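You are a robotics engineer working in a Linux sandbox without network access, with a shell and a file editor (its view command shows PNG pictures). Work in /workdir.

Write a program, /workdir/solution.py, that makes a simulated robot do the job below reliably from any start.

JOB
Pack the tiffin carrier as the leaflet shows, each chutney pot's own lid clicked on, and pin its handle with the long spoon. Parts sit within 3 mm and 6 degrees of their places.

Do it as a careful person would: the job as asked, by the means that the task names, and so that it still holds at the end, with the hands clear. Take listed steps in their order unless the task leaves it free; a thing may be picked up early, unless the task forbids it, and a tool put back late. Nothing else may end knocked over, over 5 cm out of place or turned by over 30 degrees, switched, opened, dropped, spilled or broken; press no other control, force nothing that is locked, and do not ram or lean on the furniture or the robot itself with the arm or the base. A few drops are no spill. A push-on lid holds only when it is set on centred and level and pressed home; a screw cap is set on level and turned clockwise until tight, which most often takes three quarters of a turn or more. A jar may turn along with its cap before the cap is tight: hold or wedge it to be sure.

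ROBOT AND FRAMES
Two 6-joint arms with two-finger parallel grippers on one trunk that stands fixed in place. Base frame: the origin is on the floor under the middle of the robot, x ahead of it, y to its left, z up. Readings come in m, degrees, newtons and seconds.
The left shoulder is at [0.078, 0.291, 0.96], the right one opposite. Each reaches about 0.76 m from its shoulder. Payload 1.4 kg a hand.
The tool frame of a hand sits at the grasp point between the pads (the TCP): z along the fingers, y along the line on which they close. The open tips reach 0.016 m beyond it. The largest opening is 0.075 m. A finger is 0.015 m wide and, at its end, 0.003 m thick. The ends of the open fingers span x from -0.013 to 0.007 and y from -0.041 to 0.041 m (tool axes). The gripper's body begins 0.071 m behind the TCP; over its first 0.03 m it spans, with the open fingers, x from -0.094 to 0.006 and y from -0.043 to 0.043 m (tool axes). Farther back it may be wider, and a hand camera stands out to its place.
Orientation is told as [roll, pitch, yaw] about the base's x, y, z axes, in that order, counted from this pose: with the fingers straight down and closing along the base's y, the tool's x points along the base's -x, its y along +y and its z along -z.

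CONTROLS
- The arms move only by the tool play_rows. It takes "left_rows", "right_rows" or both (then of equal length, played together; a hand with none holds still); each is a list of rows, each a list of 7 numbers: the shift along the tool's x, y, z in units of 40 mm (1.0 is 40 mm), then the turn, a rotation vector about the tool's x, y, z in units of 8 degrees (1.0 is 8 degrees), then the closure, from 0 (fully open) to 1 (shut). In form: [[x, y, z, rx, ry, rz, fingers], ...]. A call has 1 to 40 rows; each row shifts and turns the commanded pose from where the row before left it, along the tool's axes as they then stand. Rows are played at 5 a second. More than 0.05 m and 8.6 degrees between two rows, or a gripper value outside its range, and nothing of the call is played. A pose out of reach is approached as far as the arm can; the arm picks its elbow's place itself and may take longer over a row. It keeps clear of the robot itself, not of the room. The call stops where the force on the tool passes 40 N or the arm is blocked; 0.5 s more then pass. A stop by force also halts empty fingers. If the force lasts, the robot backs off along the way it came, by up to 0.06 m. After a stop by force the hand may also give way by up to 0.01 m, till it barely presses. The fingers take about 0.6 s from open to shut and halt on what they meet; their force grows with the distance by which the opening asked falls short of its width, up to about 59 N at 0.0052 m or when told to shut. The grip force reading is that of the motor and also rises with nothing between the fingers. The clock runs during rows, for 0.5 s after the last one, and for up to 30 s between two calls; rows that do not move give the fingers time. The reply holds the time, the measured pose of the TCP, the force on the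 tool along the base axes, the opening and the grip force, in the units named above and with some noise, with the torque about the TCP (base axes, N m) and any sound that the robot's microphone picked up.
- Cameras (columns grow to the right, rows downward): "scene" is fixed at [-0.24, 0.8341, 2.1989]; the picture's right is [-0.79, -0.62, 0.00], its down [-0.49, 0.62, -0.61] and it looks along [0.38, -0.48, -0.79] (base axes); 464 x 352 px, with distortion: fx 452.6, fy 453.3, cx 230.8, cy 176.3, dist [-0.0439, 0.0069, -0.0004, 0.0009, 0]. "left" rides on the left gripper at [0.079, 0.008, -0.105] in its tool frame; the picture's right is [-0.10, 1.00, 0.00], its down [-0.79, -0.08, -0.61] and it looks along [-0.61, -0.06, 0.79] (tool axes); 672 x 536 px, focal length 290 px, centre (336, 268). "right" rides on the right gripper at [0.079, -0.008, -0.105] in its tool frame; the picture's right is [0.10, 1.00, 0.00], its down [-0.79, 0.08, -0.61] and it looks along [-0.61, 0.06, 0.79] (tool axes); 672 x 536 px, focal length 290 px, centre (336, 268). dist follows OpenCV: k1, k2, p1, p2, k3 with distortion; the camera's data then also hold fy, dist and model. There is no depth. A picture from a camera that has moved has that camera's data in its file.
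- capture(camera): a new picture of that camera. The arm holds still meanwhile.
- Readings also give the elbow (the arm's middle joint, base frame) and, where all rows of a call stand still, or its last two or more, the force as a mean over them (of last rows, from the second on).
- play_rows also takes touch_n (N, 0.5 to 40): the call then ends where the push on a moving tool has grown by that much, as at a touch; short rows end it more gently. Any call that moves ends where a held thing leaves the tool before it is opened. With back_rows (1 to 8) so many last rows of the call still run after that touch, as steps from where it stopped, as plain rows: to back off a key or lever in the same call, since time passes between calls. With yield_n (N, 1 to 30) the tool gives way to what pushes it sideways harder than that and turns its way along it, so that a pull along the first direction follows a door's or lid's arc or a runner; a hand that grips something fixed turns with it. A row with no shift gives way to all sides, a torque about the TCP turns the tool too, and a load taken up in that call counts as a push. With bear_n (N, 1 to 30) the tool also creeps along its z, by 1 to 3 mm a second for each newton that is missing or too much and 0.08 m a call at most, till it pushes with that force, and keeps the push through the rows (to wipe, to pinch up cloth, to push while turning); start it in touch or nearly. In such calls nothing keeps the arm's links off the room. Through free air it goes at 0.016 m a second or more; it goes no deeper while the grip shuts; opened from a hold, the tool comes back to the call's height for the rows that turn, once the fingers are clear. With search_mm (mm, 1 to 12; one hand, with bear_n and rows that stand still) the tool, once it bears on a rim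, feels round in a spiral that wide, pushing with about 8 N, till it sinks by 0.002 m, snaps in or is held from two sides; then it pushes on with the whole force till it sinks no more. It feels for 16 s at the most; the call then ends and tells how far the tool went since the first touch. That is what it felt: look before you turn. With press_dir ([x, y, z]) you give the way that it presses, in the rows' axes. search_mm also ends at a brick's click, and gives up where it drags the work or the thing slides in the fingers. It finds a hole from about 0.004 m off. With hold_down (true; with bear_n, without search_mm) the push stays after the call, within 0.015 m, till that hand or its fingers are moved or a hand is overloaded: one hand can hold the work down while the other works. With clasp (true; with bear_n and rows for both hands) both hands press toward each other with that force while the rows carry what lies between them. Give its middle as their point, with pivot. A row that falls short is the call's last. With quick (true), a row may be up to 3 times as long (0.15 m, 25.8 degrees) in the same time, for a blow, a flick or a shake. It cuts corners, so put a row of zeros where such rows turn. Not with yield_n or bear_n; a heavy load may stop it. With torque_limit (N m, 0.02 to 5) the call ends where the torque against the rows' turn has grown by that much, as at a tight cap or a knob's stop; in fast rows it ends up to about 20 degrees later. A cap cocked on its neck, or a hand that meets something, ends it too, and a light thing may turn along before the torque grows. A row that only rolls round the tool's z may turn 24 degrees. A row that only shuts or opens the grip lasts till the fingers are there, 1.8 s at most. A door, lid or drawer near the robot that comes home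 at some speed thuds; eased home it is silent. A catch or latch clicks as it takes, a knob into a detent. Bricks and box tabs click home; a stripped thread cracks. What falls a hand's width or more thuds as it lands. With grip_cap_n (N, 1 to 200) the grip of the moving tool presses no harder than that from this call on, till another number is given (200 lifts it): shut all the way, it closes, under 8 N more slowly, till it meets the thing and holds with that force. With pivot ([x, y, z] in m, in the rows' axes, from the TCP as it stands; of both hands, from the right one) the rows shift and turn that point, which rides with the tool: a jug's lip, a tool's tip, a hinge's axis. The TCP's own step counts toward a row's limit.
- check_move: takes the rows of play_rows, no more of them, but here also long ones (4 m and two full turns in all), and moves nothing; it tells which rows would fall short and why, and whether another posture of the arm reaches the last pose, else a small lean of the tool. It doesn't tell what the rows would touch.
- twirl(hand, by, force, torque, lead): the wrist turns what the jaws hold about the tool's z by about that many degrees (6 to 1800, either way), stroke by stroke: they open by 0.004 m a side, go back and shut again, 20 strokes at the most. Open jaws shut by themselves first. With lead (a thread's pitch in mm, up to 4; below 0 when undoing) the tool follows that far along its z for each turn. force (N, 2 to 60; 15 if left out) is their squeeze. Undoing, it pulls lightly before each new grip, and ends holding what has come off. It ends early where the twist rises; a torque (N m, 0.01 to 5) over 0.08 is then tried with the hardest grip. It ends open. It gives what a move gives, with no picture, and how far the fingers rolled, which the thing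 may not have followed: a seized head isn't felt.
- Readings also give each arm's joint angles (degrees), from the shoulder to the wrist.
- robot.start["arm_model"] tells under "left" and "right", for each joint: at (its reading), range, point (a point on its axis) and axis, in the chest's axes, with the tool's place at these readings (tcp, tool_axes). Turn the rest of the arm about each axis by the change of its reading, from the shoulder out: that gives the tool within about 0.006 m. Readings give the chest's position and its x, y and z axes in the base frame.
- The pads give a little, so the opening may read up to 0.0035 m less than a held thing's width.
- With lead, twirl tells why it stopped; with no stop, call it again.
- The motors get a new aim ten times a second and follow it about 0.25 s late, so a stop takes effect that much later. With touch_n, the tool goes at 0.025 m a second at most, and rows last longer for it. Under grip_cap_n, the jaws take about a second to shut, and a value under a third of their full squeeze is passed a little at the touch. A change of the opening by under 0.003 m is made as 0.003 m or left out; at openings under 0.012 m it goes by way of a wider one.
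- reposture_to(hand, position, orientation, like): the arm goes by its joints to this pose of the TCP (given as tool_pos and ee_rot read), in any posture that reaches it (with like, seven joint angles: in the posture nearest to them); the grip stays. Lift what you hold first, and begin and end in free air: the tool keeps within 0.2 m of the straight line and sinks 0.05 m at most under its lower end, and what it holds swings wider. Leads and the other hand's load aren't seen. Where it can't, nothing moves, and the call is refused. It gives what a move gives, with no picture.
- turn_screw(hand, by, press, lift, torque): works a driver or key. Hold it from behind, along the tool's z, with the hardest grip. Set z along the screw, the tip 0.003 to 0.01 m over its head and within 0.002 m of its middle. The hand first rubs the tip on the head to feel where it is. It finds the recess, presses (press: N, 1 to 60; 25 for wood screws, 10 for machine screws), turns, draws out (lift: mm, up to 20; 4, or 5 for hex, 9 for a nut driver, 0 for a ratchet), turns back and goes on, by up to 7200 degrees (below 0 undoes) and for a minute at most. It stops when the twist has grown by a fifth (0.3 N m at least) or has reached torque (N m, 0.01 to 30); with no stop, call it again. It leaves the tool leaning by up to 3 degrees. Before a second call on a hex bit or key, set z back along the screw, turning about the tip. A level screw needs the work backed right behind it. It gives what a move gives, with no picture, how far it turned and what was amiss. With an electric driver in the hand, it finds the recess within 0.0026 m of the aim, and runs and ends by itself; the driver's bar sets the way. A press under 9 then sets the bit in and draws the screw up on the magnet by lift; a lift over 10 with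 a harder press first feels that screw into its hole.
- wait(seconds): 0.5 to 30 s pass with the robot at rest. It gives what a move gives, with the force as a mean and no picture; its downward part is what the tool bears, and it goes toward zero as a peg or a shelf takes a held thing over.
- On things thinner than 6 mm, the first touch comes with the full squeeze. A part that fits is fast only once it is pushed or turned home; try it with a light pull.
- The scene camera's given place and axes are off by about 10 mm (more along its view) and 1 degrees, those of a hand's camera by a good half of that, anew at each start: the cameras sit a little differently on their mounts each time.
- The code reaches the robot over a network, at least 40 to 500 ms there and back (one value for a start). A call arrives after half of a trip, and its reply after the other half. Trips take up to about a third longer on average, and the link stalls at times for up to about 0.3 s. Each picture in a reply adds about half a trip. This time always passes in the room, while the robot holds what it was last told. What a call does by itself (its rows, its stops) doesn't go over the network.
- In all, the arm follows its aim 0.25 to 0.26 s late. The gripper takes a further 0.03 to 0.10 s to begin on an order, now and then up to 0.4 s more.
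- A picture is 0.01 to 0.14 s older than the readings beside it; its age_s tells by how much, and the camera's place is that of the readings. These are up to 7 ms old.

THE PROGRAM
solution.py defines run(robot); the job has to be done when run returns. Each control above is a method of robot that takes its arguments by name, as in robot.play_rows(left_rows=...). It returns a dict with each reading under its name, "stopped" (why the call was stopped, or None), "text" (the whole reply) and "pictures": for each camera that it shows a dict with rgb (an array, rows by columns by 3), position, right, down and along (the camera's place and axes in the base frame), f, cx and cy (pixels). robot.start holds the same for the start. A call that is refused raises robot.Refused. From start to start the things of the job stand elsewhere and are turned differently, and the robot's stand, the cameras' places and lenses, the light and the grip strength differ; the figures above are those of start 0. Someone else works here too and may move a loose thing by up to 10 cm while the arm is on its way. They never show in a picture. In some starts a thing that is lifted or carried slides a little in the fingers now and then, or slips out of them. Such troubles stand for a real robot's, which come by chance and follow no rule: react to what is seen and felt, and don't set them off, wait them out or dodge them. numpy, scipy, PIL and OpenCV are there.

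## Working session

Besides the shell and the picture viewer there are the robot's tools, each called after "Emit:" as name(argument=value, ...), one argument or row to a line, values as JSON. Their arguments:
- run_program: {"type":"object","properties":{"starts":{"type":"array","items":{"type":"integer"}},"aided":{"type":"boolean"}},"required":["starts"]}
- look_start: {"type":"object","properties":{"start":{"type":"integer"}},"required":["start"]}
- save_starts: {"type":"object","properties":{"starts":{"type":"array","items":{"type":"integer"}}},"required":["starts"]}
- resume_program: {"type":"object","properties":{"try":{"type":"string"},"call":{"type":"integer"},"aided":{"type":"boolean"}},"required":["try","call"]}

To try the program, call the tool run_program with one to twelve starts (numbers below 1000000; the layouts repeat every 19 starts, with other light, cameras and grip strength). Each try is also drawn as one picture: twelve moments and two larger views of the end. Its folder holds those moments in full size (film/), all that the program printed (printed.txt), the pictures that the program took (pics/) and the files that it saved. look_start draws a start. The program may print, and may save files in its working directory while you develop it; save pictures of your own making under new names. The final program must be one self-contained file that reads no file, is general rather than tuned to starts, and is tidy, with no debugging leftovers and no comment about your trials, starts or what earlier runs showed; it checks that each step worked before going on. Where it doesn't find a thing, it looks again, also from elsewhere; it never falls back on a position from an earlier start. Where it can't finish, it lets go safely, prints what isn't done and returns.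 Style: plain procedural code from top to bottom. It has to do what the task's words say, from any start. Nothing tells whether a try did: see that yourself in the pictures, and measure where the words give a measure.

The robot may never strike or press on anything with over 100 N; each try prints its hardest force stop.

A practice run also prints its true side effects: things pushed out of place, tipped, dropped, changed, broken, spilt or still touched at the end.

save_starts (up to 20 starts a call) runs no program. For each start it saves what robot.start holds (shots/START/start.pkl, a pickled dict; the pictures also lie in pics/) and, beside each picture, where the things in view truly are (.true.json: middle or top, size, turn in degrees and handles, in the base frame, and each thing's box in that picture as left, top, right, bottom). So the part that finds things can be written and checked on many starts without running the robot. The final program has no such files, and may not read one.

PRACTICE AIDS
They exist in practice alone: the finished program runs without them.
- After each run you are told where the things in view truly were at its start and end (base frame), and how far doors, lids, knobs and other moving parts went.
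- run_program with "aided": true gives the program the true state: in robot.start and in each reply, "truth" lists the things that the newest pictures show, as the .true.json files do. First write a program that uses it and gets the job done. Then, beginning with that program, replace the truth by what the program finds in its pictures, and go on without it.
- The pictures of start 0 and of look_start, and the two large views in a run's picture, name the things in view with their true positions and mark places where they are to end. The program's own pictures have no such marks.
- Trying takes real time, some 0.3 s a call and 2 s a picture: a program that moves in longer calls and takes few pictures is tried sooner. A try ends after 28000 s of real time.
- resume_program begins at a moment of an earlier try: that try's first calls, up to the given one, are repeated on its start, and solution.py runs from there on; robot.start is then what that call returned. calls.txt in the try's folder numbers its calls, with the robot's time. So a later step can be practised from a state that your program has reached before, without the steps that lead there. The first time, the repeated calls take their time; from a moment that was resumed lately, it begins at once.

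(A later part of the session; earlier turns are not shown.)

```bash
cd /workdir; sed -n 801,1140p solution.py
```

```text
            route = min(trees[side], key=lambda route: span(route[-1], target) * chance.uniform(1, 2))
            path = free_part(route[-1], target, leeway)
            trees[side].extend(route + [q] for q in path[-3:1:-7])
            target, halves[side] = path[-1], route + [path[-1]]
        if span(halves[0][-1], halves[1][-1]) < 1:
            break
    else:
        raise RuntimeError(f"the {hand} hand has no free way")
    route = tightened(hand, halves[0] + halves[1][::-1], lambda a, b: span(free_part(a, b, leeway)[-1], b) < 1)
    legs = [a + np.outer(eased(int(span(a, b) / (14 if held else 20)) + 3), b - a) for a, b in zip(route, route[1:])]
    drive(robot, hand, np.concatenate(legs))


def rest(robot, hand):
    T = pose([330, 350 * SIDE[hand], 950], facing(0, 5))
    if distance(where(hand), T) > 20:
        travel(robot, hand, T)


def grip(robot, hand, opening, force=200):
    arms[hand]["closure"] = float(np.clip(1 - opening / OPEN, 0, 1))
    note_readings(play(robot, hand, [arms[hand]["aim"]] * 3, grip_cap_n=force))


def viewpoint(hand, target, heading, lean, away, slant=0.3, tilt=0, shun=()):
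    """The reachable, free pose that comes nearest to looking at the target in this way, mirrored for the right hand."""
    changes = grid(range(-60, 61, 15), range(-24, 41, 8), range(-30, 121, 30), [-0.15, 0, 0.15], [-15, 0, 15])
    options = changes[np.argsort(norm(changes / [15, 8, 30, 0.12, 10], axis=1))] + [heading, lean, away, slant, tilt]
    R = facing(SIDE[hand] * options[:, 0], options[:, 1], SIDE[hand] * options[:, 4])
    sight = np.c_[-options[:, 3], 0 * options[:, 3], np.sqrt(1 - options[:, 3]**2)] * options[:, 2:3] + [79, 0, -105]
    poses, points = pose(target - (R @ sight[..., None])[..., 0], R), np.concatenate([obstacles(hand), *shun])
    poses = poses[reach(hand, poses) > 5]
    for first in range(0, len(poses), 50):
        free = clearance(hand, poses[first:first + 50], points) > 28
        if free.any():
            return poses[first + np.argmax(free)]
    raise RuntimeError(f"the {hand} camera has no place to look from")


# ---------------------------------------------------------------- looking around


def unsettle(name, share):
    """Lets a thing have been pushed, or have slid down and swung in the fingers, by this share of a few mm."""
    hand = frames[name]["on"]
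    if hand in SIDE:
        pads = where(hand) @ pose(10 * Z)
        swing = 5 if sum(frames[name]["size"][:2]) > 30 else 2
        loosen(name, share * np.array([1.2, 0.3, 1.2, 1, swing, 1.5]), pads)
        loosen(name, share * np.array([0, 0, 4, 0, 0, 0]), pose(pads[:3, 3]))
    else:
        loosen(name, share * np.array([3, 3, 0.3, 0.3, 0.3, 2]))


def track(picture, name):
    """Fits a thing that may have moved a little; it counts as moved where, with its load, it then fits clearly better."""
    edges = with_load(picture, name)
    unmoved = fit(picture, name, edges, need=2)
    if unmoved is None:
        return None
    unsettle(name, 0.05)
    need, cov = max(unmoved + 0.07 + 3.5 / len(edges), 0.52), belief["cov"]
    glimpsed = len(edges) < min(0.3 * len(frames[name]["edges"]), 80)
    nearby = unmoved > 0.45 or frames[name]["on"] in SIDE and frames[name]["size"][2] < 30
    for amount in [] if need > 0.88 or glimpsed else [1] if nearby else [1, 3, 5]:
        belief["cov"] = cov.copy()
        unsettle(name, amount)
        if (share := fit(picture, name, edges, need)) >= need:
            return share
    belief["cov"] = cov
    fit(picture, name, in_sight(picture, name))
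    return unmoved


def study(hand, shot, watched=()):
    """Fits the fingers and all known things to a picture, plain shapes first; notes in it what share of each was found."""
    picture = arms[hand]["picture"] = prepare(hand, shot)
    opening = arms[hand]["opening"]
    if opening > 40 and not arms[hand]["holds"]:
        frames[hand]["edges"] = np.concatenate([wire(corners, 0 * Z, step=2.5) for corners in fingers(hand, opening)])
        fit(picture, hand, frames[hand]["edges"], 0.6)
    mask_hands(picture)
    eye = where((hand, "camera"))[:3, 3]
    ranges = {name: norm(where(name)[:3, 3] - eye) for name in THINGS if frames[name]["known"]}
    order = sorted(ranges, key=lambda name: (frames[name]["on"] is not None, name in watched, len(frames[name]["edges"]) > 300, ranges[name]))
    picture["shares"] = {name: track(picture, name) if name in watched else fit(picture, name, in_sight(picture, name))
                         for name in order if ranges[name] < 450}
    return picture


def find_again(picture, name):
    """Searches the trays and the table round the last place of a thing that was moved."""
    last, steps = where(name), np.arange(-110, 111, 5.0)
    yaws = yaw_of(last) + np.arange(-30, 31, 6) if frames[name]["size"][1] else [0]
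    return find(picture, name, grid(last[0, 3] + steps, last[1, 3] + steps, [TABLE + 2], [0], [0], yaws), (5, 5, 2.5, 1, 1, 4))


def look(robot, hand, *names):
    """Takes a picture in which the named things, the carrier and whatever is held may have moved a little.
    Things that are gone from their places are searched for; returns whether none was."""
    watched = [other for other in THINGS if other in (*names, "carrier") or frames[other]["on"] in SIDE]
    picture, calm = study(hand, robot.capture(camera=hand)["pictures"][hand], watched), True
    for other, share in picture["shares"].items():
        frame = frames[other]
        least = 0.25 + 0.1 * len(frame["failed"])
        if share is not None and share > 0.47:
            frame["lost"] = False
        elif share is not None and share < least and not rides_on(other, SIDE) and (calm and other in watched or frame["on"] is None):
            frame["lost"] |= len(with_load(picture, other)) > min(0.5 * len(frame["edges"]), 100)
        if frame["lost"]:
            calm &= not find_again(picture, other) and other not in watched
    return calm


def searching_view(robot, hand):
    """A picture in which the known things have lost their colour along their outlines, and the pose it was taken from."""
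    picture = study(hand, robot.capture(camera=hand)["pictures"][hand], ["carrier"])
    camera = where((hand, "camera"))
    for name, share in picture["shares"].items():
        if share and share > 0.47 and not frames[name]["lost"]:
            for place, across in zip(*outline(picture, in_sight(picture, name), inv(camera) @ where(name))[2:]):
                cv2.circle(picture["tint"], np.int32(place - 2 * across + 0.5), 3, 0, -1)
    return picture, camera


def likely_spots(views, name, middle, sizes):
    """The spots within these sizes of the middle one at which several views agree best on a thing, and how well."""
    spots = middle + chance.uniform(-1, 1, (80000 if sizes[5] else 20000, 6)) * sizes
    for blur in 6, 5, 4, 3, 2.5, 2, 2, 1.5:
        spots = vacant(name, spots[norm(spots[:, 3:5] - middle[3:5], axis=1) <= 2.7 * sizes[3]])
        scores = np.mean([likeness(*view, name, spots, blur) for view in views], 0)
        best = spots[np.argsort(-scores)[:int(8 * blur**2)]]
        spots = np.concatenate([best, *(best + chance.normal(0, blur / 10, (15, len(best), 6)) * np.minimum(sizes, [5, 5, 5, 30, 30, 6]))])
    return best, scores.max(initial=0)


def find_fallen(views, name, middle, size, floors):
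    """Searches several views for a thing round the middle: level on a floor within so many mm of its height,
    unless it fits clearly better askew or on top of something."""
    radius, half, _ = frames[name]["size"]
    tilt, (yaw, swing) = 500 / (radius + half), (yaw_of(where(name)), 85) if half else (0, 0)
    level, level_score = likely_spots(views, name, np.r_[middle, 0, 0, yaw], [size, size, floors, 0, 0, swing])
    askew, askew_score = likely_spots(views, name, np.r_[middle + 15 * Z, 0, 0, yaw], [size, size, 25, tilt, tilt, swing])
    if level_score > max(0.3, 0.78 * askew_score):
        return find(views[-1][0], name, level, (1, 1, 0.3 + floors, 0.5, 0.5, 2), 0.5)
    return askew_score > 0.33 and find(views[-1][0], name, askew, (2, 2, 2, tilt / 4, tilt / 4, 2), 0.6)


def seek(robot, hand, name):
    """Looks for a lost thing from several sides: round its last place, in the carrier's top pan and all over the table."""
    last = np.r_[where(name)[:2, 3], TABLE + 2]
    floor = max((where(pan)[:3, 3] for pan in ["carrier", *TIERS, "lid"] if rides_on(pan, ["carrier"])), key=lambda p: p[2]) + FLOOR * Z
    regions = [(hand, last, 140, 2)]
    if name != "carrier":
        regions.insert(int(norm((last - floor)[:2]) > 65), (hand, floor, 65, 0))
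    regions += [(side, np.array([x, y * SIDE[side], TABLE + 2]), 140, 2) for side in (hand, OTHER[hand]) for y in (100, 370) for x in (400, 600)]
    for side, middle, size, floors in regions:
        rest(robot, OTHER[side])
        grip(robot, side, OPEN)
        views = []
        for heading in chance.normal([35, -70, 0, -35], 8):
            travel(robot, side, viewpoint(side, middle, heading, 5 * floors, 200 + size, 0.25))
            views.append(searching_view(robot, side))
            if len(views) > 2 and find_fallen(views, name, middle, size, floors):
                return
    raise RuntimeError(f"the {name} cannot be found")


def search_tray(picture):
    """Looks for the carrier and for those things of this hand's tray that are not known yet."""
    hand = picture["hand"]
    for name in ON_TRAY[hand]:
        if not frames[name]["known"]:
            yaws = range(-100, -79, 5) if name in ("spoon", "handle") else [0]
            spots = grid(range(-180, 201, 5), range(-280, 281, 5), [TRAY], [0], [0], yaws)
            find(picture, name, spots + np.pad(middle_of(hand)[:2], (0, 4)))
    if not frames["carrier"]["known"]:
        find(picture, "carrier", grid(range(430, 650, 5), range(-180, 180, 5), [TABLE], [0.0], [0], range(-132, -50, 6)))


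def middle_of(hand):
    places = [where(name)[:3, 3] for name in ON_TRAY[hand] if frames[name]["known"]]
    return np.mean(places, 0) if places else np.array([500, 280 * SIDE[hand], TRAY])


def let_drift():
    """Lets the right arm, with the things that it has found, be shifted as a whole against the left one."""
    A = np.zeros((len(belief["mean"]), 2))
    A[arms["right"]["base"]] = np.eye(3, 2)
    for name in ["carrier", *ON_TRAY["right"]]:
        if frames[name]["known"]:
            A[frames[name]["slot"]] = inv(twists(where(name)))[:, :2]
    belief["cov"] += 10**2 * A @ A.T


def survey(robot):
    """Finds all things and calibrates both arms by looking at them from many sides."""
    views, prior = [], belief["cov"].copy()
    doubts = dict.fromkeys(THINGS, 0)
    for hand in "right", "left":
        for target, heading, lean, away in [(None, 0, 0, 0), (hand, 0, 5, 330), (hand, 15, 10, 300), (hand, 45, 5, 270), (hand, 0, 35, 260),
                                            (hand, -40, 20, 270), (hand, -70, 10, 260), ("carrier", -35, 25, 290), ("carrier", -65, 35, 280)]:
            with mishaps_noted(robot):
                if target == hand:
                    travel(robot, hand, viewpoint(hand, middle_of(hand), heading, lean, away, 0.4))
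                elif target and frames[target]["known"]:
                    travel(robot, hand, viewpoint(hand, where(target)[:3, 3] + 60 * Z, heading, lean, away))
                elif not target:
                    travel(robot, hand, pose([400, 280 * SIDE[hand], 965], facing(0, 0)))
            shot = robot.capture(camera=hand)["pictures"][hand]
            views.append((hand, arms[hand]["q"], arms[hand]["play"], shot))
            picture = study(hand, shot)
            for name, share in picture["shares"].items():
                if share is not None:
                    doubts[name] += 1 if share < 0.47 else -0.5
                    if doubts[name] >= 1:
                        forget(name)
                        doubts[name] = 0
            search_tray(picture)
        with mishaps_noted(robot):
            rest(robot, hand)
        let_drift()
    belief["cov"] = prior
    for name in THINGS:
        if frames[name]["known"]:
            T = where(name)
            put(name, nudge(np.r_[T[:2, 3], TABLE if name == "carrier" else TRAY, 0, 0, yaw_of(T)]), [6, 6, 0.2, 0.2, 0.2, 4])
    let_drift()
    for hand, q, side, shot in views + [(hand, arm["q"], arm["play"], None) for hand, arm in arms.items()]:
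        note_joints(hand, q)
        arms[hand]["play"] = side
        if shot:
            study(hand, shot)
    for name in THINGS:
        if not frames[name]["known"]:
            middle = np.mean([middle_of(hand) for hand in SIDE if name not in ON_TRAY[OTHER[hand]]], 0)
            put(name, nudge(np.r_[middle, 0, 0, -90]), [1] * 6)
            forget(name)


# ---------------------------------------------------------------- choosing grips and ways

PLACES = {  # the leaflet's steps in their order: what a thing goes on, and where
    IDLIS[0]: ("carrier", (26.2, -26.2, FLOOR)),
    IDLIS[1]: ("carrier", (-26.2, -26.2, FLOOR)),
    IDLIS[2]: ("carrier", (26.2, 26.2, FLOOR)),
    IDLIS[3]: ("carrier", (-26.2, 26.2, FLOOR)),
    TIERS[0]: ("carrier", (0, 0, PITCH)),
    "red pot": ("carrier", (0, 30, PITCH + FLOOR)),
    "green pot": ("carrier", (0, -30, PITCH + FLOOR)),
    "red cap": ("red pot", (0, 0, 19.5)),
    "green cap": ("green pot", (0, 0, 19.5)),
    TIERS[1]: ("carrier", (0, 0, 2 * PITCH)),
    VADAS[0]: ("carrier", (28.6, -16.5, 2 * PITCH + FLOOR)),
    VADAS[1]: ("carrier", (-28.6, -16.5, 2 * PITCH + FLOOR)),
    VADAS[2]: ("carrier", (0, 33, 2 * PITCH + FLOOR)),
    "lid": ("carrier", (0, 0, 3 * PITCH)),
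    "handle": ("carrier", (0, 0, 132)),
    "spoon": ("carrier", (17.8, 0, 148.3)),
}
# The pads touch at "point" and their tips reach past it by "depth". "turns" leave a thing alike. It comes from
# "entry" or else from above, goes to its place against "axis", and is lined up at each of the distances "stops"
# but the last, where it is let go at one of the "slopes". The other hand watches that from "views": a distance along
# the axis and a viewpoint. A "packed" thing is nearly in place and is gripped again only to be shifted a little.
USUAL = dict(headings=[0], leans=range(-10, 41, 5), tilts=[0], turns=range(0, 360, 4), force=200,
             entry=None, axis=Z, stops=[6, 0.5], slopes=[0], views=[])
ASIDE, ABOVE, IN_FRONT = (15, -10, 10, 270, 0.3, -50), (80, -120, 10, 230, 0, 30), (25, -20, 55, 210, 0.2, 30)
GRIPS = {
    "carrier": dict(USUAL, point=(-71.6, 0, 140), depth=16, width=3, weight=2.3, headings=[90], turns=[0]),
    "tier": dict(USUAL, point=(0, -66, 34), depth=12, width=3, weight=1.3, headings=[0, 180],
                 entry=(0, -55, 18), stops=[7, 0.5], views=[ASIDE]),
    "lid": dict(USUAL, point=(0, 0, 20), depth=7, width=19.4, weight=1, entry=(0, -55, 18), stops=[8, 0.5], views=[ASIDE]),
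    "handle": dict(USUAL, point=(0, 0, 57.4), depth=10, width=14, weight=1, tilts=range(-40, 41, 5), turns=[0, 180],
                   stops=[44, 34, 22, 12, 1], views=[ASIDE]),
    "spoon": dict(USUAL, point=(54.7, 0, 12), depth=3.3, width=12, weight=0.4, headings=[0, 180], leans=[-10, 0, 30], turns=[0],
                  entry=(190, 0, 0), axis=X, stops=[167.5, 159, 151, 30.5, 22.5, 13], views=[ABOVE, IN_FRONT]),
    "packed spoon": dict(USUAL, point=(87.3, 0, 12), depth=7, width=31, weight=0.2, headings=[0, 180], turns=[0],
                         axis=X, stops=[10, 0], views=[IN_FRONT]),
    "pot": dict(USUAL, point=(0, 0, 21), depth=7, width=44, weight=0.4, force=12, stops=[2.5]),
    "closed pot": dict(USUAL, point=(0, 0, 26), depth=5, width=50.6, weight=0.4, force=8, stops=[2.5]),
    "cap": dict(USUAL, point=(0, 0, 6), depth=3, width=50.6, weight=0, force=8, stops=[9, 3]),
    "idli": dict(USUAL, point=(0, 0, 9.6), depth=5, width=46, weight=0.2, force=3.5, stops=[7], slopes=[0, -5, 5, -10, 10]),
    "packed idli": dict(USUAL, point=(0, 0, 9.6), depth=0, width=45.5, weight=0.1, force=3.5, stops=[1], tilts=[0, -5, 5]),
    "vada": dict(USUAL, point=(0, 0, 10), depth=5, width=52, weight=0.2, force=3.5, stops=[5], slopes=[0, -5, 5]),
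    "packed vada": dict(USUAL, point=(0, 0, 10), depth=2, width=52, weight=0.1, force=3.5, stops=[1], tilts=[0, -5, 5]),
}


def style_of(name):
    return GRIPS[frames[name]["kind"]]


def trouble(hand, poses, name, rise):
    """How tight the hand is at each of the poses round a thing, and whether it can rise from there."""
    spare = np.minimum(reach(hand, poses), reach(hand, pose(rise * Z) @ poses))
    gaps = np.full(spare.shape, -50.0)
    if spare.max() > 1:
        gaps[spare > 1] = hand_gap(hand, poses[spare > 1], style_of(name)["width"] + 4, obstacles(hand, [name]))
    return np.exp(-gaps / 3) + np.exp(-spare.clip(0) / 3) + (angles_for(hand, poses)[..., 5] / 1000)**2


def turns_of(name):
    return pose(R=turn(np.outer(style_of(name)["turns"], Z)))


def releases(hand, name, goal, holds):
    """The poses in its goal's frame at which a thing may be let go, and the trouble of each with each hold."""
    style = style_of(name)
    tilts = np.outer(style["slopes"], np.cross(holds[0, :3, 1], Z))
    options = (turns_of(name)[:, None] @ pose(-3 * Z, turn(tilts)) @ pose(3 * Z)).reshape(-1, 4, 4)
    shifts = [*np.outer([1, 0.5], style["entry"])] if style["entry"] else []
    troubles = [trouble(hand, goal @ pose(shift) @ options @ holds[:, None], name, 30 if name in ("handle", "spoon") else 80)
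                for shift in shifts + [style["stops"][-1] * style["axis"]]]
    return options, sum(troubles) + 16 * (1 - options[:, 2, 2])


def choose_grip(hand, name, goal):
    """The tool's pose in the thing's frame that is best for taking it and for letting it go at its goal.
    The fingers should close along a level line; after a failed grip along another, or elsewhere on the spoon."""
    style, turns, failed = style_of(name), turns_of(name), frames[name]["failed"]
    point = style["point"] - 34 * X * (len(failed) % 3 if frames[name]["kind"] == "spoon" else 0)
    angles = grid(style["headings"], style["leans"], style["tilts"])
    holds = pose(point, facing(*angles.T)) @ pose((style["depth"] - 16) * Z + np.outer(angles[:, 1] / 20, X))
    holds[:, 2, 3] += (1.6 - apply(holds, [[7, 0, 16]])[:, 0, 2]).clip(0)
    taking = trouble(hand, where(name) @ turns @ holds[:, None], name, 80 if frames[name]["on"] and not style["views"] else 50)
    closing = (where(name) @ turns)[:, :3, 1]
    taking += 3 * closing[:, 2]**2 * (len(turns) > 2) + sum(0.1 * (closing @ way)**4 for way in failed)
    leaving = releases(hand, name, goal, holds)[1]
    best = np.argmin(taking.min(1) + leaving.min(1).clip(0, 2) + norm((angles[:, 1:] - [10, 0]) / 100, axis=1)**2)
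    if taking[best].min() > 2.2:
        raise RuntimeError(f"the {hand} hand has no grip on the {name}")
    return turns[taking[best].argmin()] @ holds[best]


def way_out(hand, T):
    """Steps up from T, each to the side where there is more room, till the hand is in the open or the arm at its limit."""
    steps, way, points = grid([0, -1.5, 1.5], [0, -1.5, 1.5], [5], [0], [0], [0, -1.2, 1.2]), [T], obstacles(hand)
    points = points[norm(points - T[:3, 3], axis=1) < 300]
    while len(way) < 40:
        options = pose(way[-1][:3, 3] + steps[:, :3], turn(steps[:, 3:]) @ way[-1][:3, :3])
```

```bash
cd /workdir; sed -n 1141,1460p solution.py
```

```text
        gaps, spare = clearance(hand, options, points), reach(hand, options)
        best = np.argmax(np.minimum(gaps, len(way) - 1) + np.minimum(spare, 3) - 0.5 * norm(steps, axis=1))
        way.append(options[best])
        if len(way) > 7 and (gaps[best] > 14 or spare[best] < 1.8):
            break
    return np.array(way)


# ---------------------------------------------------------------- taking and placing

FEELING = np.array([[0, 0, 0], [0, 0, 0], [1.2, 0, 1.2], [-1.2, 0, -1.2], [0, 1.2, 2.4], [0, -1.2, -2.4]])


def watch(robot, hand, name):
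    """Takes a picture to learn where the thing is now, and gives the move up if anything has been moved."""
    if not look(robot, hand, name):
        raise RuntimeError(f"something was moved during the work on the {name}")


def gripping(hand, name):
    width = style_of(name)["width"]
    return max(0.8, 0.8 * width - 2) < arms[hand]["opening"] < width + 4


def note_grip(hand, name, hold):
    """From now on the thing, centred by the fingers, moves with the hand."""
    frames[name].setdefault("home", where(name))
    centring = pose(-(inv(where(hand)) @ where(name) @ hold)[1, 3] * where(hand)[:3, 1])
    put(name, centring @ where(name), [1, 0.3, 0.7, 1.5, 2, 2], hand, where(hand) @ pose(10 * Z))
    arms[hand].update(holds=name, bears=style_of(name)["weight"])


def note_release(hand, base, spot):
    """The thing has come down from where it was let go, and from now on moves with the base."""
    name = arms[hand]["holds"]
    off = inv(where(base) @ spot) @ where(name)
    tilt = 100 / sum(frames[name]["size"][:2])
    spread = [1.5, 1.5, 2, tilt, tilt, 1] if base and len(style_of(name)["stops"]) > 1 else [2, 2, 0.3, 0.3, 0.3, 2]
    put(name, where(base) @ spot @ nudge(np.r_[off[:2, 3], 0, 0, 0, yaw_of(off)]), spread, base)
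    arms[hand].update(holds=None, bears=0)


def cocked(name):
    """Whether a thing rests with one side on the rim that it should have sunk past."""
    return 2 * frames[name]["size"][0] * norm(where(name)[2, :2]) > 3.3


def stops_ahead(name):
    """If a thing is already on the line that leads to its place: the stops that it has yet to be lined up at."""
    if name not in PLACES:
        return []
    (base, offset), style = PLACES[name], style_of(name)
    off = (inv(where(base)) @ where(name))[:3, 3] - offset
    along = off @ style["axis"]
    if norm(off - along * style["axis"]) > 12 or not -15 < along < style["stops"][0] + 10:
        return []
    return style["stops"][max(0, sum(stop > along + 2 for stop in style["stops"]) - 1):]


def take(robot, hand, name, hold):
    """Grips a thing with the tool at this pose of its frame, and lifts it into the open unless it is nearly in place."""
    style = style_of(name)
    room = hand_gap(hand, (where(name) @ hold)[None], style["width"], obstacles(hand, [name]))[0]
    opening = style["width"] + np.clip(room, 4, 18)
    grip(robot, hand, opening)
    way = inv(where(name)) @ way_out(hand, where(name) @ hold)
    travel(robot, hand, where(name) @ way[-1])
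    watch(robot, hand, name)
    frames[name]["failed"].append((where(name) @ hold)[:3, 1])
    follow(robot, hand, where(name) @ way[:3:-1])
    if room < 12:
        watch(robot, hand, name)
        settle(robot, hand, where(name) @ way[3], (1, 1, 3))
    slide(robot, hand, where(name) @ hold)
    watch(robot, hand, name)
    settle(robot, hand, where(name) @ hold, (1.1, 1.1, 1.1))
    grip(robot, hand, 0, style["force"])
    if not gripping(hand, name):
        grip(robot, hand, opening)
        forget(name)
        raise RuntimeError(f"the fingers missed the {name}")
    note_grip(hand, name, hold)
    if not stops_ahead(name):
        follow(robot, hand, where(hand) @ inv(hold) @ way[1:])
        look(robot, hand)


def place(robot, hand, base, spot):
    """Brings what the hand holds to a spot of the base's frame, lining it up by sight before each narrow passage."""
    name = arms[hand]["holds"]
    style, near = (style_of(name), stops_ahead(name)) if base else (USUAL, [])
    stops, watchers = pose(np.outer(near or style["stops"], style["axis"])), [hand, OTHER[hand]] if style["views"] else [hand]
    options, troubles = releases(hand, name, where(base) @ spot, (inv(where(name)) @ where(hand))[None])
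    if base and not near and troubles.min() > 1.4:
        raise RuntimeError(f"the {name} has to be gripped in another way")
    if near:
        troubles += norm(turn_of(inv(where(name)) @ where(base) @ spot @ options) / 15, axis=1)**2

    def tool(T):
        return where(base) @ spot @ T @ options[troubles.argmin()] @ inv(where(name)) @ where(hand)

    def line_up(stop):
        for watcher in watchers:
            watch(robot, watcher, name)
        ends = apply(inv(where(hand)) @ where(name), grid(np.array([-1, 1]) * frames[name]["size"][1], [0], [8]))
        settle(robot, hand, tool(stop), 0.75 + 0.7 * np.abs(spin(where(base), style["axis"])), ends)

    if not near:
        if style["entry"]:
            way = line(stops[0], pose(style["entry"]), np.r_[0, 0, np.linspace(0, 1, 14)])
        else:
            way = inv(where(base) @ spot) @ way_out(hand, tool(stops[0])) @ inv(tool(pose())) @ where(base) @ spot
        travel(robot, hand, tool(way[-1]))
    for ahead, *view in style["views"]:
        target = (where(base) @ spot @ pose(ahead * style["axis"]))[:3, 3]
        travel(robot, OTHER[hand], viewpoint(OTHER[hand], target, *view, arm_cloud(hand, tool(stops[:1 if ahead > 50 else None]))))
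        watch(robot, OTHER[hand], name)
    if near:
        slide(robot, hand, pose(Z * max(0, (tool(stops[0]) - where(hand))[2, 3])) @ where(hand), 2.5, free=False)
        slide(robot, hand, tool(stops[0]), 2.5)
    else:
        watch(robot, hand, name)
        if distance(where(hand), tool(way[-1])) > 15:
            raise RuntimeError(f"the {name} is not where it was carried to")
        follow(robot, hand, tool(way[:1:-1]), free=False)
    if not base:
        slide(robot, hand, tool(stops[1]), 2.5, free=False)
        slide(robot, hand, where(hand), free=False)
        return
    line_up(stops[0])
    for k in range(1, len(stops)):
        for attempt, shift in enumerate(pose(FEELING * (1 - style["axis"]))):
            if attempt or k > 1:
                line_up(shift @ stops[k - 1])
            slide(robot, hand, tool(shift @ stops[k]), 2.5, free=False)
            lag = (where(hand) - tool(stops[k]))[:3, 3] @ spin(where(base), style["axis"])
            if lag < 2.5:
                break
            slide(robot, hand, tool(shift @ stops[k - 1]), 2.5, free=False)
        else:
            raise RuntimeError(f"the {name} does not go in")


def back_out(robot, hand):
    way = way_out(hand, where(hand))[1:]
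    if reach(hand, way[0]) > 0:
        follow(robot, hand, way[reach(hand, way) > 0])


def let_go(robot, hand, base, spot):
    """Opens the fingers as far as there is room and draws the hand up into the open."""
    width = style_of(arms[hand]["holds"])["width"]
    room = hand_gap(hand, where(hand)[None], width, obstacles(hand))[0]
    grip(robot, hand, width + np.clip(room, 3, 14))
    note_release(hand, base, spot)
    back_out(robot, hand)


def press(robot, hand, name):
    """Presses a cap in its middle, harder and harder, till it clicks."""
    grip(robot, hand, 14)
    options = where(name) @ pose(9.4 * Z, facing(*grid(range(0, 360, 10), [0, 10, 20]).T)) @ pose(-16 * Z)
    T = inv(where(name)) @ options[np.argmin(trouble(hand, options, name, 80) + options[:, 2, 2])]
    way = inv(where(name)) @ way_out(hand, where(name) @ T)
    travel(robot, hand, where(name) @ way[-1])
    follow(robot, hand, where(name) @ way[:2:-1])
    watch(robot, hand, name)
    settle(robot, hand, where(name) @ pose(4 * Z) @ T, (1.2, 1.2, 2))
    T = where(name) @ T
    slide(robot, hand, T, 2, free=False)
    for force in range(4, 33, 4):
        reply = follow(robot, hand, np.array([T] * 3), False, np.linspace(force - 3, force, 3))
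        if any(sound in str(reply.get("heard")) for sound in ("snap", "click")):
            pot, offset = PLACES[name]
            frames[pot]["kind"] = "closed pot"
            put(name, where(pot) @ pose(offset), [0.2] * 6, pot)
            break
    follow(robot, hand, np.array([T] * 8), False, np.linspace(force, 0, 8))
    unsettle(frames[name]["on"], 0.4)
    back_out(robot, hand)


def inspect_layer(robot, hand, name):
    """Looks at a small thing and its neighbours from above. The shading of an idli draws the fit of its edges
    aside in the steel pan, so those near their places are measured by the sharpness of their outline."""
    layer = [other for other in THINGS if frames[other]["on"] == "carrier" and not style_of(other)["views"]
             and where(other)[2, 3] > where(name)[2, 3] - 32]
    shifts = grid(*[np.arange(-6, 6.1, 0.5)] * 2, [0])
    scores = {other: np.zeros(len(shifts)) for other in layer if other in IDLIS}
    for other in layer:
        unsettle(other, 0.25)
    for heading in (-50, 0):
        travel(robot, hand, viewpoint(hand, np.r_[where("carrier")[:2, 3], where(name)[2, 3]], heading, 0, 240, 0.15))
        look(robot, hand, name, *layer)
        for idli in scores:
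            scores[idli] += sharpness(arms[hand]["picture"], idli, where("carrier") @ pose(PLACES[idli][1] + shifts))
    for idli, score in scores.items():
        fitted = (inv(where("carrier")) @ where(idli))[:3, 3] - PLACES[idli][1]
        if norm(fitted) < 5 and not frames[idli]["lost"] and not frames["carrier"]["lost"]:
            weights = np.exp(score - dot(shifts - fitted, shifts - fitted) / 25)
            put(idli, where("carrier") @ pose(PLACES[idli][1] + weights @ shifts / weights.sum()), [0.2] * 6, "carrier")


def inspect(robot, hand, name):
    """Looks at a thing that was just packed, at a large one from both sides."""
    look(robot, hand, name)
    if style_of(name)["views"]:
        look(robot, OTHER[hand], name)
        if name != "spoon" and not cocked(name):
            fix(name, [2, 3, 4])
    else:
        inspect_layer(robot, hand, name)


# ---------------------------------------------------------------- the job

MOST_TRIES = 10


def free_hand(robot, hand):
    """Clears up after a mishap: notes what has slipped out, backs into the open and puts what is still held
    down where it came from, or as much nearer as the arm needs."""
    name = arms[hand]["holds"]
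    if name:
        grip(robot, hand, 0, style_of(name)["force"])
    if name and not gripping(hand, name):
        put(name, nudge(np.r_[where(name)[:2, 3], TRAY, 0, 0, yaw_of(where(name))]), [1] * 6)
        forget(name)
        arms[hand].update(holds=None, bears=0)
        name = None
    if name and stops_ahead(name):
        (base, offset), style = PLACES[name], style_of(name)
        if frames[name]["kind"].startswith("packed"):
            return let_go(robot, hand, base, pose(offset))
        axis, first = spin(where(base), style["axis"]), where(base) @ pose(offset + style["stops"][0] * style["axis"])
        slide(robot, hand, pose(axis * ((first - where(name))[:3, 3] @ axis)) @ where(hand), 2.5, free=False)
    if clearance(hand, where(hand)[None], obstacles(hand))[0] < 10:
        back_out(robot, hand)
    if name:
        rest(robot, OTHER[hand])
        spots, holds = pose(np.outer(range(0, -101, -20), X)) @ frames[name]["home"], (inv(where(name)) @ where(hand))[None]
        spot = min(spots, key=lambda spot: max(100, releases(hand, name, spot, holds)[1].min()))
        place(robot, hand, None, spot)
        let_go(robot, hand, None, spot)


def do_step(robot, name, base, spot):
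    hand = "right" if name in ON_TRAY["right"] else "left"
    for side in SIDE:
        free_hand(robot, side)
    for thing in "carrier", base, name:
        if thing and frames[thing]["lost"]:
            return seek(robot, hand, thing)
    rest(robot, OTHER[hand])
    if "packed " + (kind := name.split()[-1]) in GRIPS:
        frames[name]["kind"] = "packed " + kind
        if not (frames[name]["on"] and stops_ahead(name)):
            frames[name]["kind"] = kind
    sunk = (inv(where(base)) @ where(name))[:3, 2] * [1, 1, 0]
    aim = spot @ pose(-1.2 * sunk / length(sunk)) if frames[name]["on"] and cocked(name) else spot
    take(robot, hand, name, choose_grip(hand, name, where(base) @ spot))
    place(robot, hand, base, aim)
    let_go(robot, hand, base, spot)
    if frames[name]["kind"] == "cap":
        watch(robot, hand, name)
        if not cocked(name):
            press(robot, hand, name)
    if base:
        inspect(robot, hand, base if frames[base]["kind"] == "closed pot" else name)
    else:
        look(robot, hand)


def in_place(name, base, spot, tries):
    """Whether a thing was last seen at its spot, with a margin that shrinks from try to try. A cap has to have clicked."""
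    frame, off = frames[name], inv(where(base) @ spot) @ where(name)
    if frame["lost"] or frame["on"] != base:
        return False
    if name == "carrier":
        return norm(off[:3, 3]) < 30 and abs(yaw_of(off)) < 10
    if frame["kind"] == "cap":
        return frames[base]["kind"] == "closed pot"
    if frame["kind"] == "pot" and any(frames[other]["on"] == name for other in THINGS):
        return True
    slack = (2.3 if frame["kind"] in ("tier", "lid", "handle") else 1.35) + 0.2 * tries
    return norm(off[:3, 3] * [1, 1, 0.3]) < min(3, slack) and not cocked(name)


def steps_left(steps, tries):
    """The things that are not in place, leaving out what has been checked and then covered."""
    names = list(steps)
    covered = max([0] + [k for k, name in enumerate(names) if style_of(name)["views"] and frames[name]["on"] == "carrier"])
    return [name for name in names[covered:] if not in_place(name, *steps[name], tries[name])]


def pack(robot, steps):
    """Does the first step that is left, again and again, till none is or one keeps failing."""
    tries = dict.fromkeys(steps, 0)
    while (left := steps_left(steps, tries)) and tries[left[0]] < MOST_TRIES:
        tries[left[0]] += 1
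        with mishaps_noted(robot):
            do_step(robot, left[0], *steps[left[0]])
    return left


def run(robot):
    begin(robot.start)
    survey(robot)
    gap = (middle_of("right") + middle_of("left"))[1] / 2 + 15
    handy = nudge(np.array([middle_of("right")[0] - 88, np.clip(0, gap - 25, gap + 25), TABLE, 0, 0, -80]))
    left = pack(robot, {"carrier": (None, handy), **{name: (base, pose(offset)) for name, (base, offset) in PLACES.items()}})
    for hand in 3 * list(SIDE):
        with mishaps_noted(robot):
            free_hand(robot, hand)
            rest(robot, hand)
    print("Not in place: " + ", ".join(left) if left else "The carrier is packed and pinned.")
```

```bash
cd /workdir; cat dev/sm.py; ls runs/027_start100 | sed 's/[0-9]\+/N/g' | sort | uniq -c; ls runs/027_start100/pics | sed 's/[0-9]\+/N/g' | sort | uniq -c; ls runs/027_start100/film | head -30; grep -n "DEV\|LOG\|#D\|pickle\|open(" solution.py | head
```

```text
import sys,glob,re
# sm.py RUNNO : one summary per start
for d in sorted(glob.glob('/workdir/runs/%s_*'%sys.argv[1])):
    L=open(d+'/log.txt').read().split('\n'); print('##',d.split('/')[-1],[l for l in L if '=====' in l][-1])
    steps={}; last={}; moved={}; lost={}; cur='survey'; ev=[]
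    for l in L:
        if m:=re.match(r'\d+ STEP (.*) (\d+)',l): steps[m[1]]=int(m[2]); cur=m[1]
        if 'CHECK inspected' in l:
            for m in re.finditer(r'(\w+) true\((\S+) (\S+) (\S+) t(\S+)\)',l): last[m[1]]=[float(v) for v in m.groups()[1:]]
        if m:=re.match(r'\d+ +MOVED (\D+) ',l): moved[m[1]]=moved.get(m[1],0)+1
        if m:=re.match(r'(\d+) +LOST (\D+) (still|found)',l): lost.setdefault(m[2],[]).append(m[1]+m[3][0])
        if 'MISHAP' in l or ('!!' in l and 'snap' not in l) or 'Error' in l: ev.append('%s{%s}'%(l.replace('MISHAP ','')[:130],cur))
    G=dict(fiid=(26.2,-26.2),seid=(-26.2,-26.2),thid=(26.2,26.2),foid=(-26.2,26.2),repo=(0,30),grpo=(0,-30),reca=(0,30),grca=(0,-30),fiva=(28.6,-16.5),seva=(-28.6,-16.5),thva=(0,33),spo=(18.3,0))
    if last: print('  err',' '.join('%s:%.1f'%(k,((v[0]-G.get(k,(0,0))[0])**2+(v[1]-G.get(k,(0,0))[1])**2)**.5)+('/t%d'%v[3] if v[3]>2 else '') for k,v in last.items()))
    print('  retries',{k:v for k,v in steps.items() if v>1},'snaps',sum('snap' in l for l in L),'moved',moved,'lost',{k:v if len(v)<5 else v[:2]+[len(v)]+v[-1:] for k,v in lost.items()})
    for e in ev[:int(sys.argv[2]) if sys.argv[2:] else 8]: print('   ',e)
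      1 calls.txt
      1 events.pkl
      1 film
      1 film.png
      1 finds.txt
      1 log.txt
      1 m_carrier.pkl
      1 m_end.pkl
      1 m_first_idli.pkl
      1 m_first_tier.pkl
      1 m_first_vada.pkl
      1 m_fourth_idli.pkl
      1 m_green_cap.pkl
      1 m_green_pot.pkl
      1 m_handle.pkl
      1 m_lid.pkl
      1 m_red_cap.pkl
      1 m_red_pot.pkl
      1 m_second_idli.pkl
      1 m_second_tier.pkl
      1 m_second_vada.pkl
      1 m_spoon.pkl
      1 m_surveyed.pkl
      1 m_third_idli.pkl
      1 m_third_vada.pkl
      1 moves.txt
    207 oN.jpg
    207 pN.pkl
      1 pics
      1 printed.txt
      1 rec.pkl
      1 solution.py
    101 N_left.json
    101 N_left.png
    134 N_right.json
    134 N_right.png
      1 N_scene.json
      1 N_scene.png
00_0s.png
01_46s.png
02_91s.png
03_126s.png
04_183s.png
05_263s.png
06_386s.png
07_549s.png
08_764s.png
09_898s.png
10_1051s.png
11_1169s.png
```

```bash
cd /workdir; grep -n "#D$" src/*.py | cut -c1-220
```

```text
src/d_seeing.py:161:    DEBUG.append((name, round(float(share), 2), round(float(norm(guesses[best])), 1), round(doubt)))  #D
src/d_seeing.py:222:DEBUG = []  #D
src/e_moving.py:13:        LOG("MISHAP", mishap)  #D
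src/e_moving.py:134:    LOG("drive", hand, len(path), "miss", readings[-1] - arm["q"], "way", ways[-1].round(1), "sag", arm["sag"], "ld", (levers[-1] * arm["bears"] / STIFFNESS)[1:5], "err", (where(hand) - pose_at(hand, 
src/e_moving.py:181:    LOG("settle", hand, attempt, (apply(where(hand), marks) - apply(T, marks)).ravel(), turn_of(where(hand) @ inv(T)))  #D
src/e_moving.py:240:        LOG("travel", hand, T[:3, 3], "legs", 0, "tried", 999, "FAILED", "ends", at_ends + 2)  #D
src/e_moving.py:244:    LOG("travel", hand, T[:3, 3], "legs", len(legs), "tried", k, "ends", at_ends + 2)  #D
src/e_moving.py:257:    LOG("grip", hand, "%.1f" % opening, force, "-> %.1f" % arms[hand]["opening"], DEV['rec'][-1][2][hand + '_finger_force'])  #D
src/f_survey.py:24:    del DEBUG[-1:]  #D
src/f_survey.py:31:            LOG("  MOVED", name, "%.2f" % unmoved, amount)  #D
src/f_survey.py:33:        del DEBUG[-1:]  #D
src/f_survey.py:76:            LOG("  LOST", other, "still" if frame["lost"] else "found", where(other)[:3, 3], max([d[1] for d in DEBUG] + [0])); DEBUG.clear()  #D
src/f_survey.py:109:    LOG("  scores %.2f %.2f" % (level_score, askew_score), level[:1], askew[:1])  #D
src/f_survey.py:131:                LOG("  SOUGHT", name, where(name)[:3, 3], turn_of(where(name)), frames[name]["on"], DEBUG[-1]); DEBUG.clear()  #D
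src/f_survey.py:132:                CHECK(None, "found", name)  #D
src/g_planning.py:59:    DEV['gaps'] = gaps, spare  #D
src/g_planning.py:89:    g1 = DEV['gaps']  #D
src/g_planning.py:94:    i, j = taking[best].argmin(), leaving[best].argmin(); DEV['plan'] = (*angles[best], g1[0][best, i], g1[1][best, i], DEV['gaps'][0][best, j], DEV['gaps'][1][best, j]); LOG('grip plan', name, hand,
src/g_planning.py:109:    LOG("way", len(way), (way[-1] - T)[:3, 3], turn_of(way[-1] @ inv(T))[2].round(), clearance(hand, np.array(way), points).round().astype(int))  #D
src/h_job.py:78:    LOG("in hand", name, (inv(where(hand)) @ where(name) @ hold)[:3, 3], turn_of(inv(where(hand)) @ where(name) @ hold))  #D
src/h_job.py:91:    LOG("release", name, turn_of(options[troubles.argmin()]).round(), "%.2f" % troubles.min(), near)  #D
src/h_job.py:101:        CHECK(robot, "lined up", name)  #D
src/h_job.py:118:        CHECK(None, "top", name)  #D
src/h_job.py:133:            LOG("lag %.1f" % lag, stops[k][:3, 3], (where(hand) - tool(stops[k]))[:3, 3])  #D
src/h_job.py:149:    name = arms[hand]["holds"]  #D
src/h_job.py:154:    CHECK(robot, "opened", name)  #D
src/h_job.py:172:        LOG("press", force, (where(hand) - T)[:3, 3], arms[hand]["force"])  #D
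src/h_job.py:209:        LOG("tilt", name, np.degrees(norm(where(name)[2, :2])).round(1), "z", (inv(where("carrier")) @ where(name))[2, 3].round(1))  #D
src/h_job.py:214:    CHECK(None, "inspected", name)  #D
src/h_job.py:220:MOST_TRIES = 6  #D
src/h_job.py:269:        LOG("tilt", name, np.degrees(norm(where(name)[2, :2])).round(1), "z", (inv(where(base)) @ where(name))[:3, 3].round(1))  #D
src/h_job.py:276:    MARK(name)  #D
src/h_job.py:306:        LOG("STEP", left[0], tries[left[0]])  #D
src/h_job.py:317:    frames["carrier"]["handy"] = handy; MARK("surveyed")  #D
```

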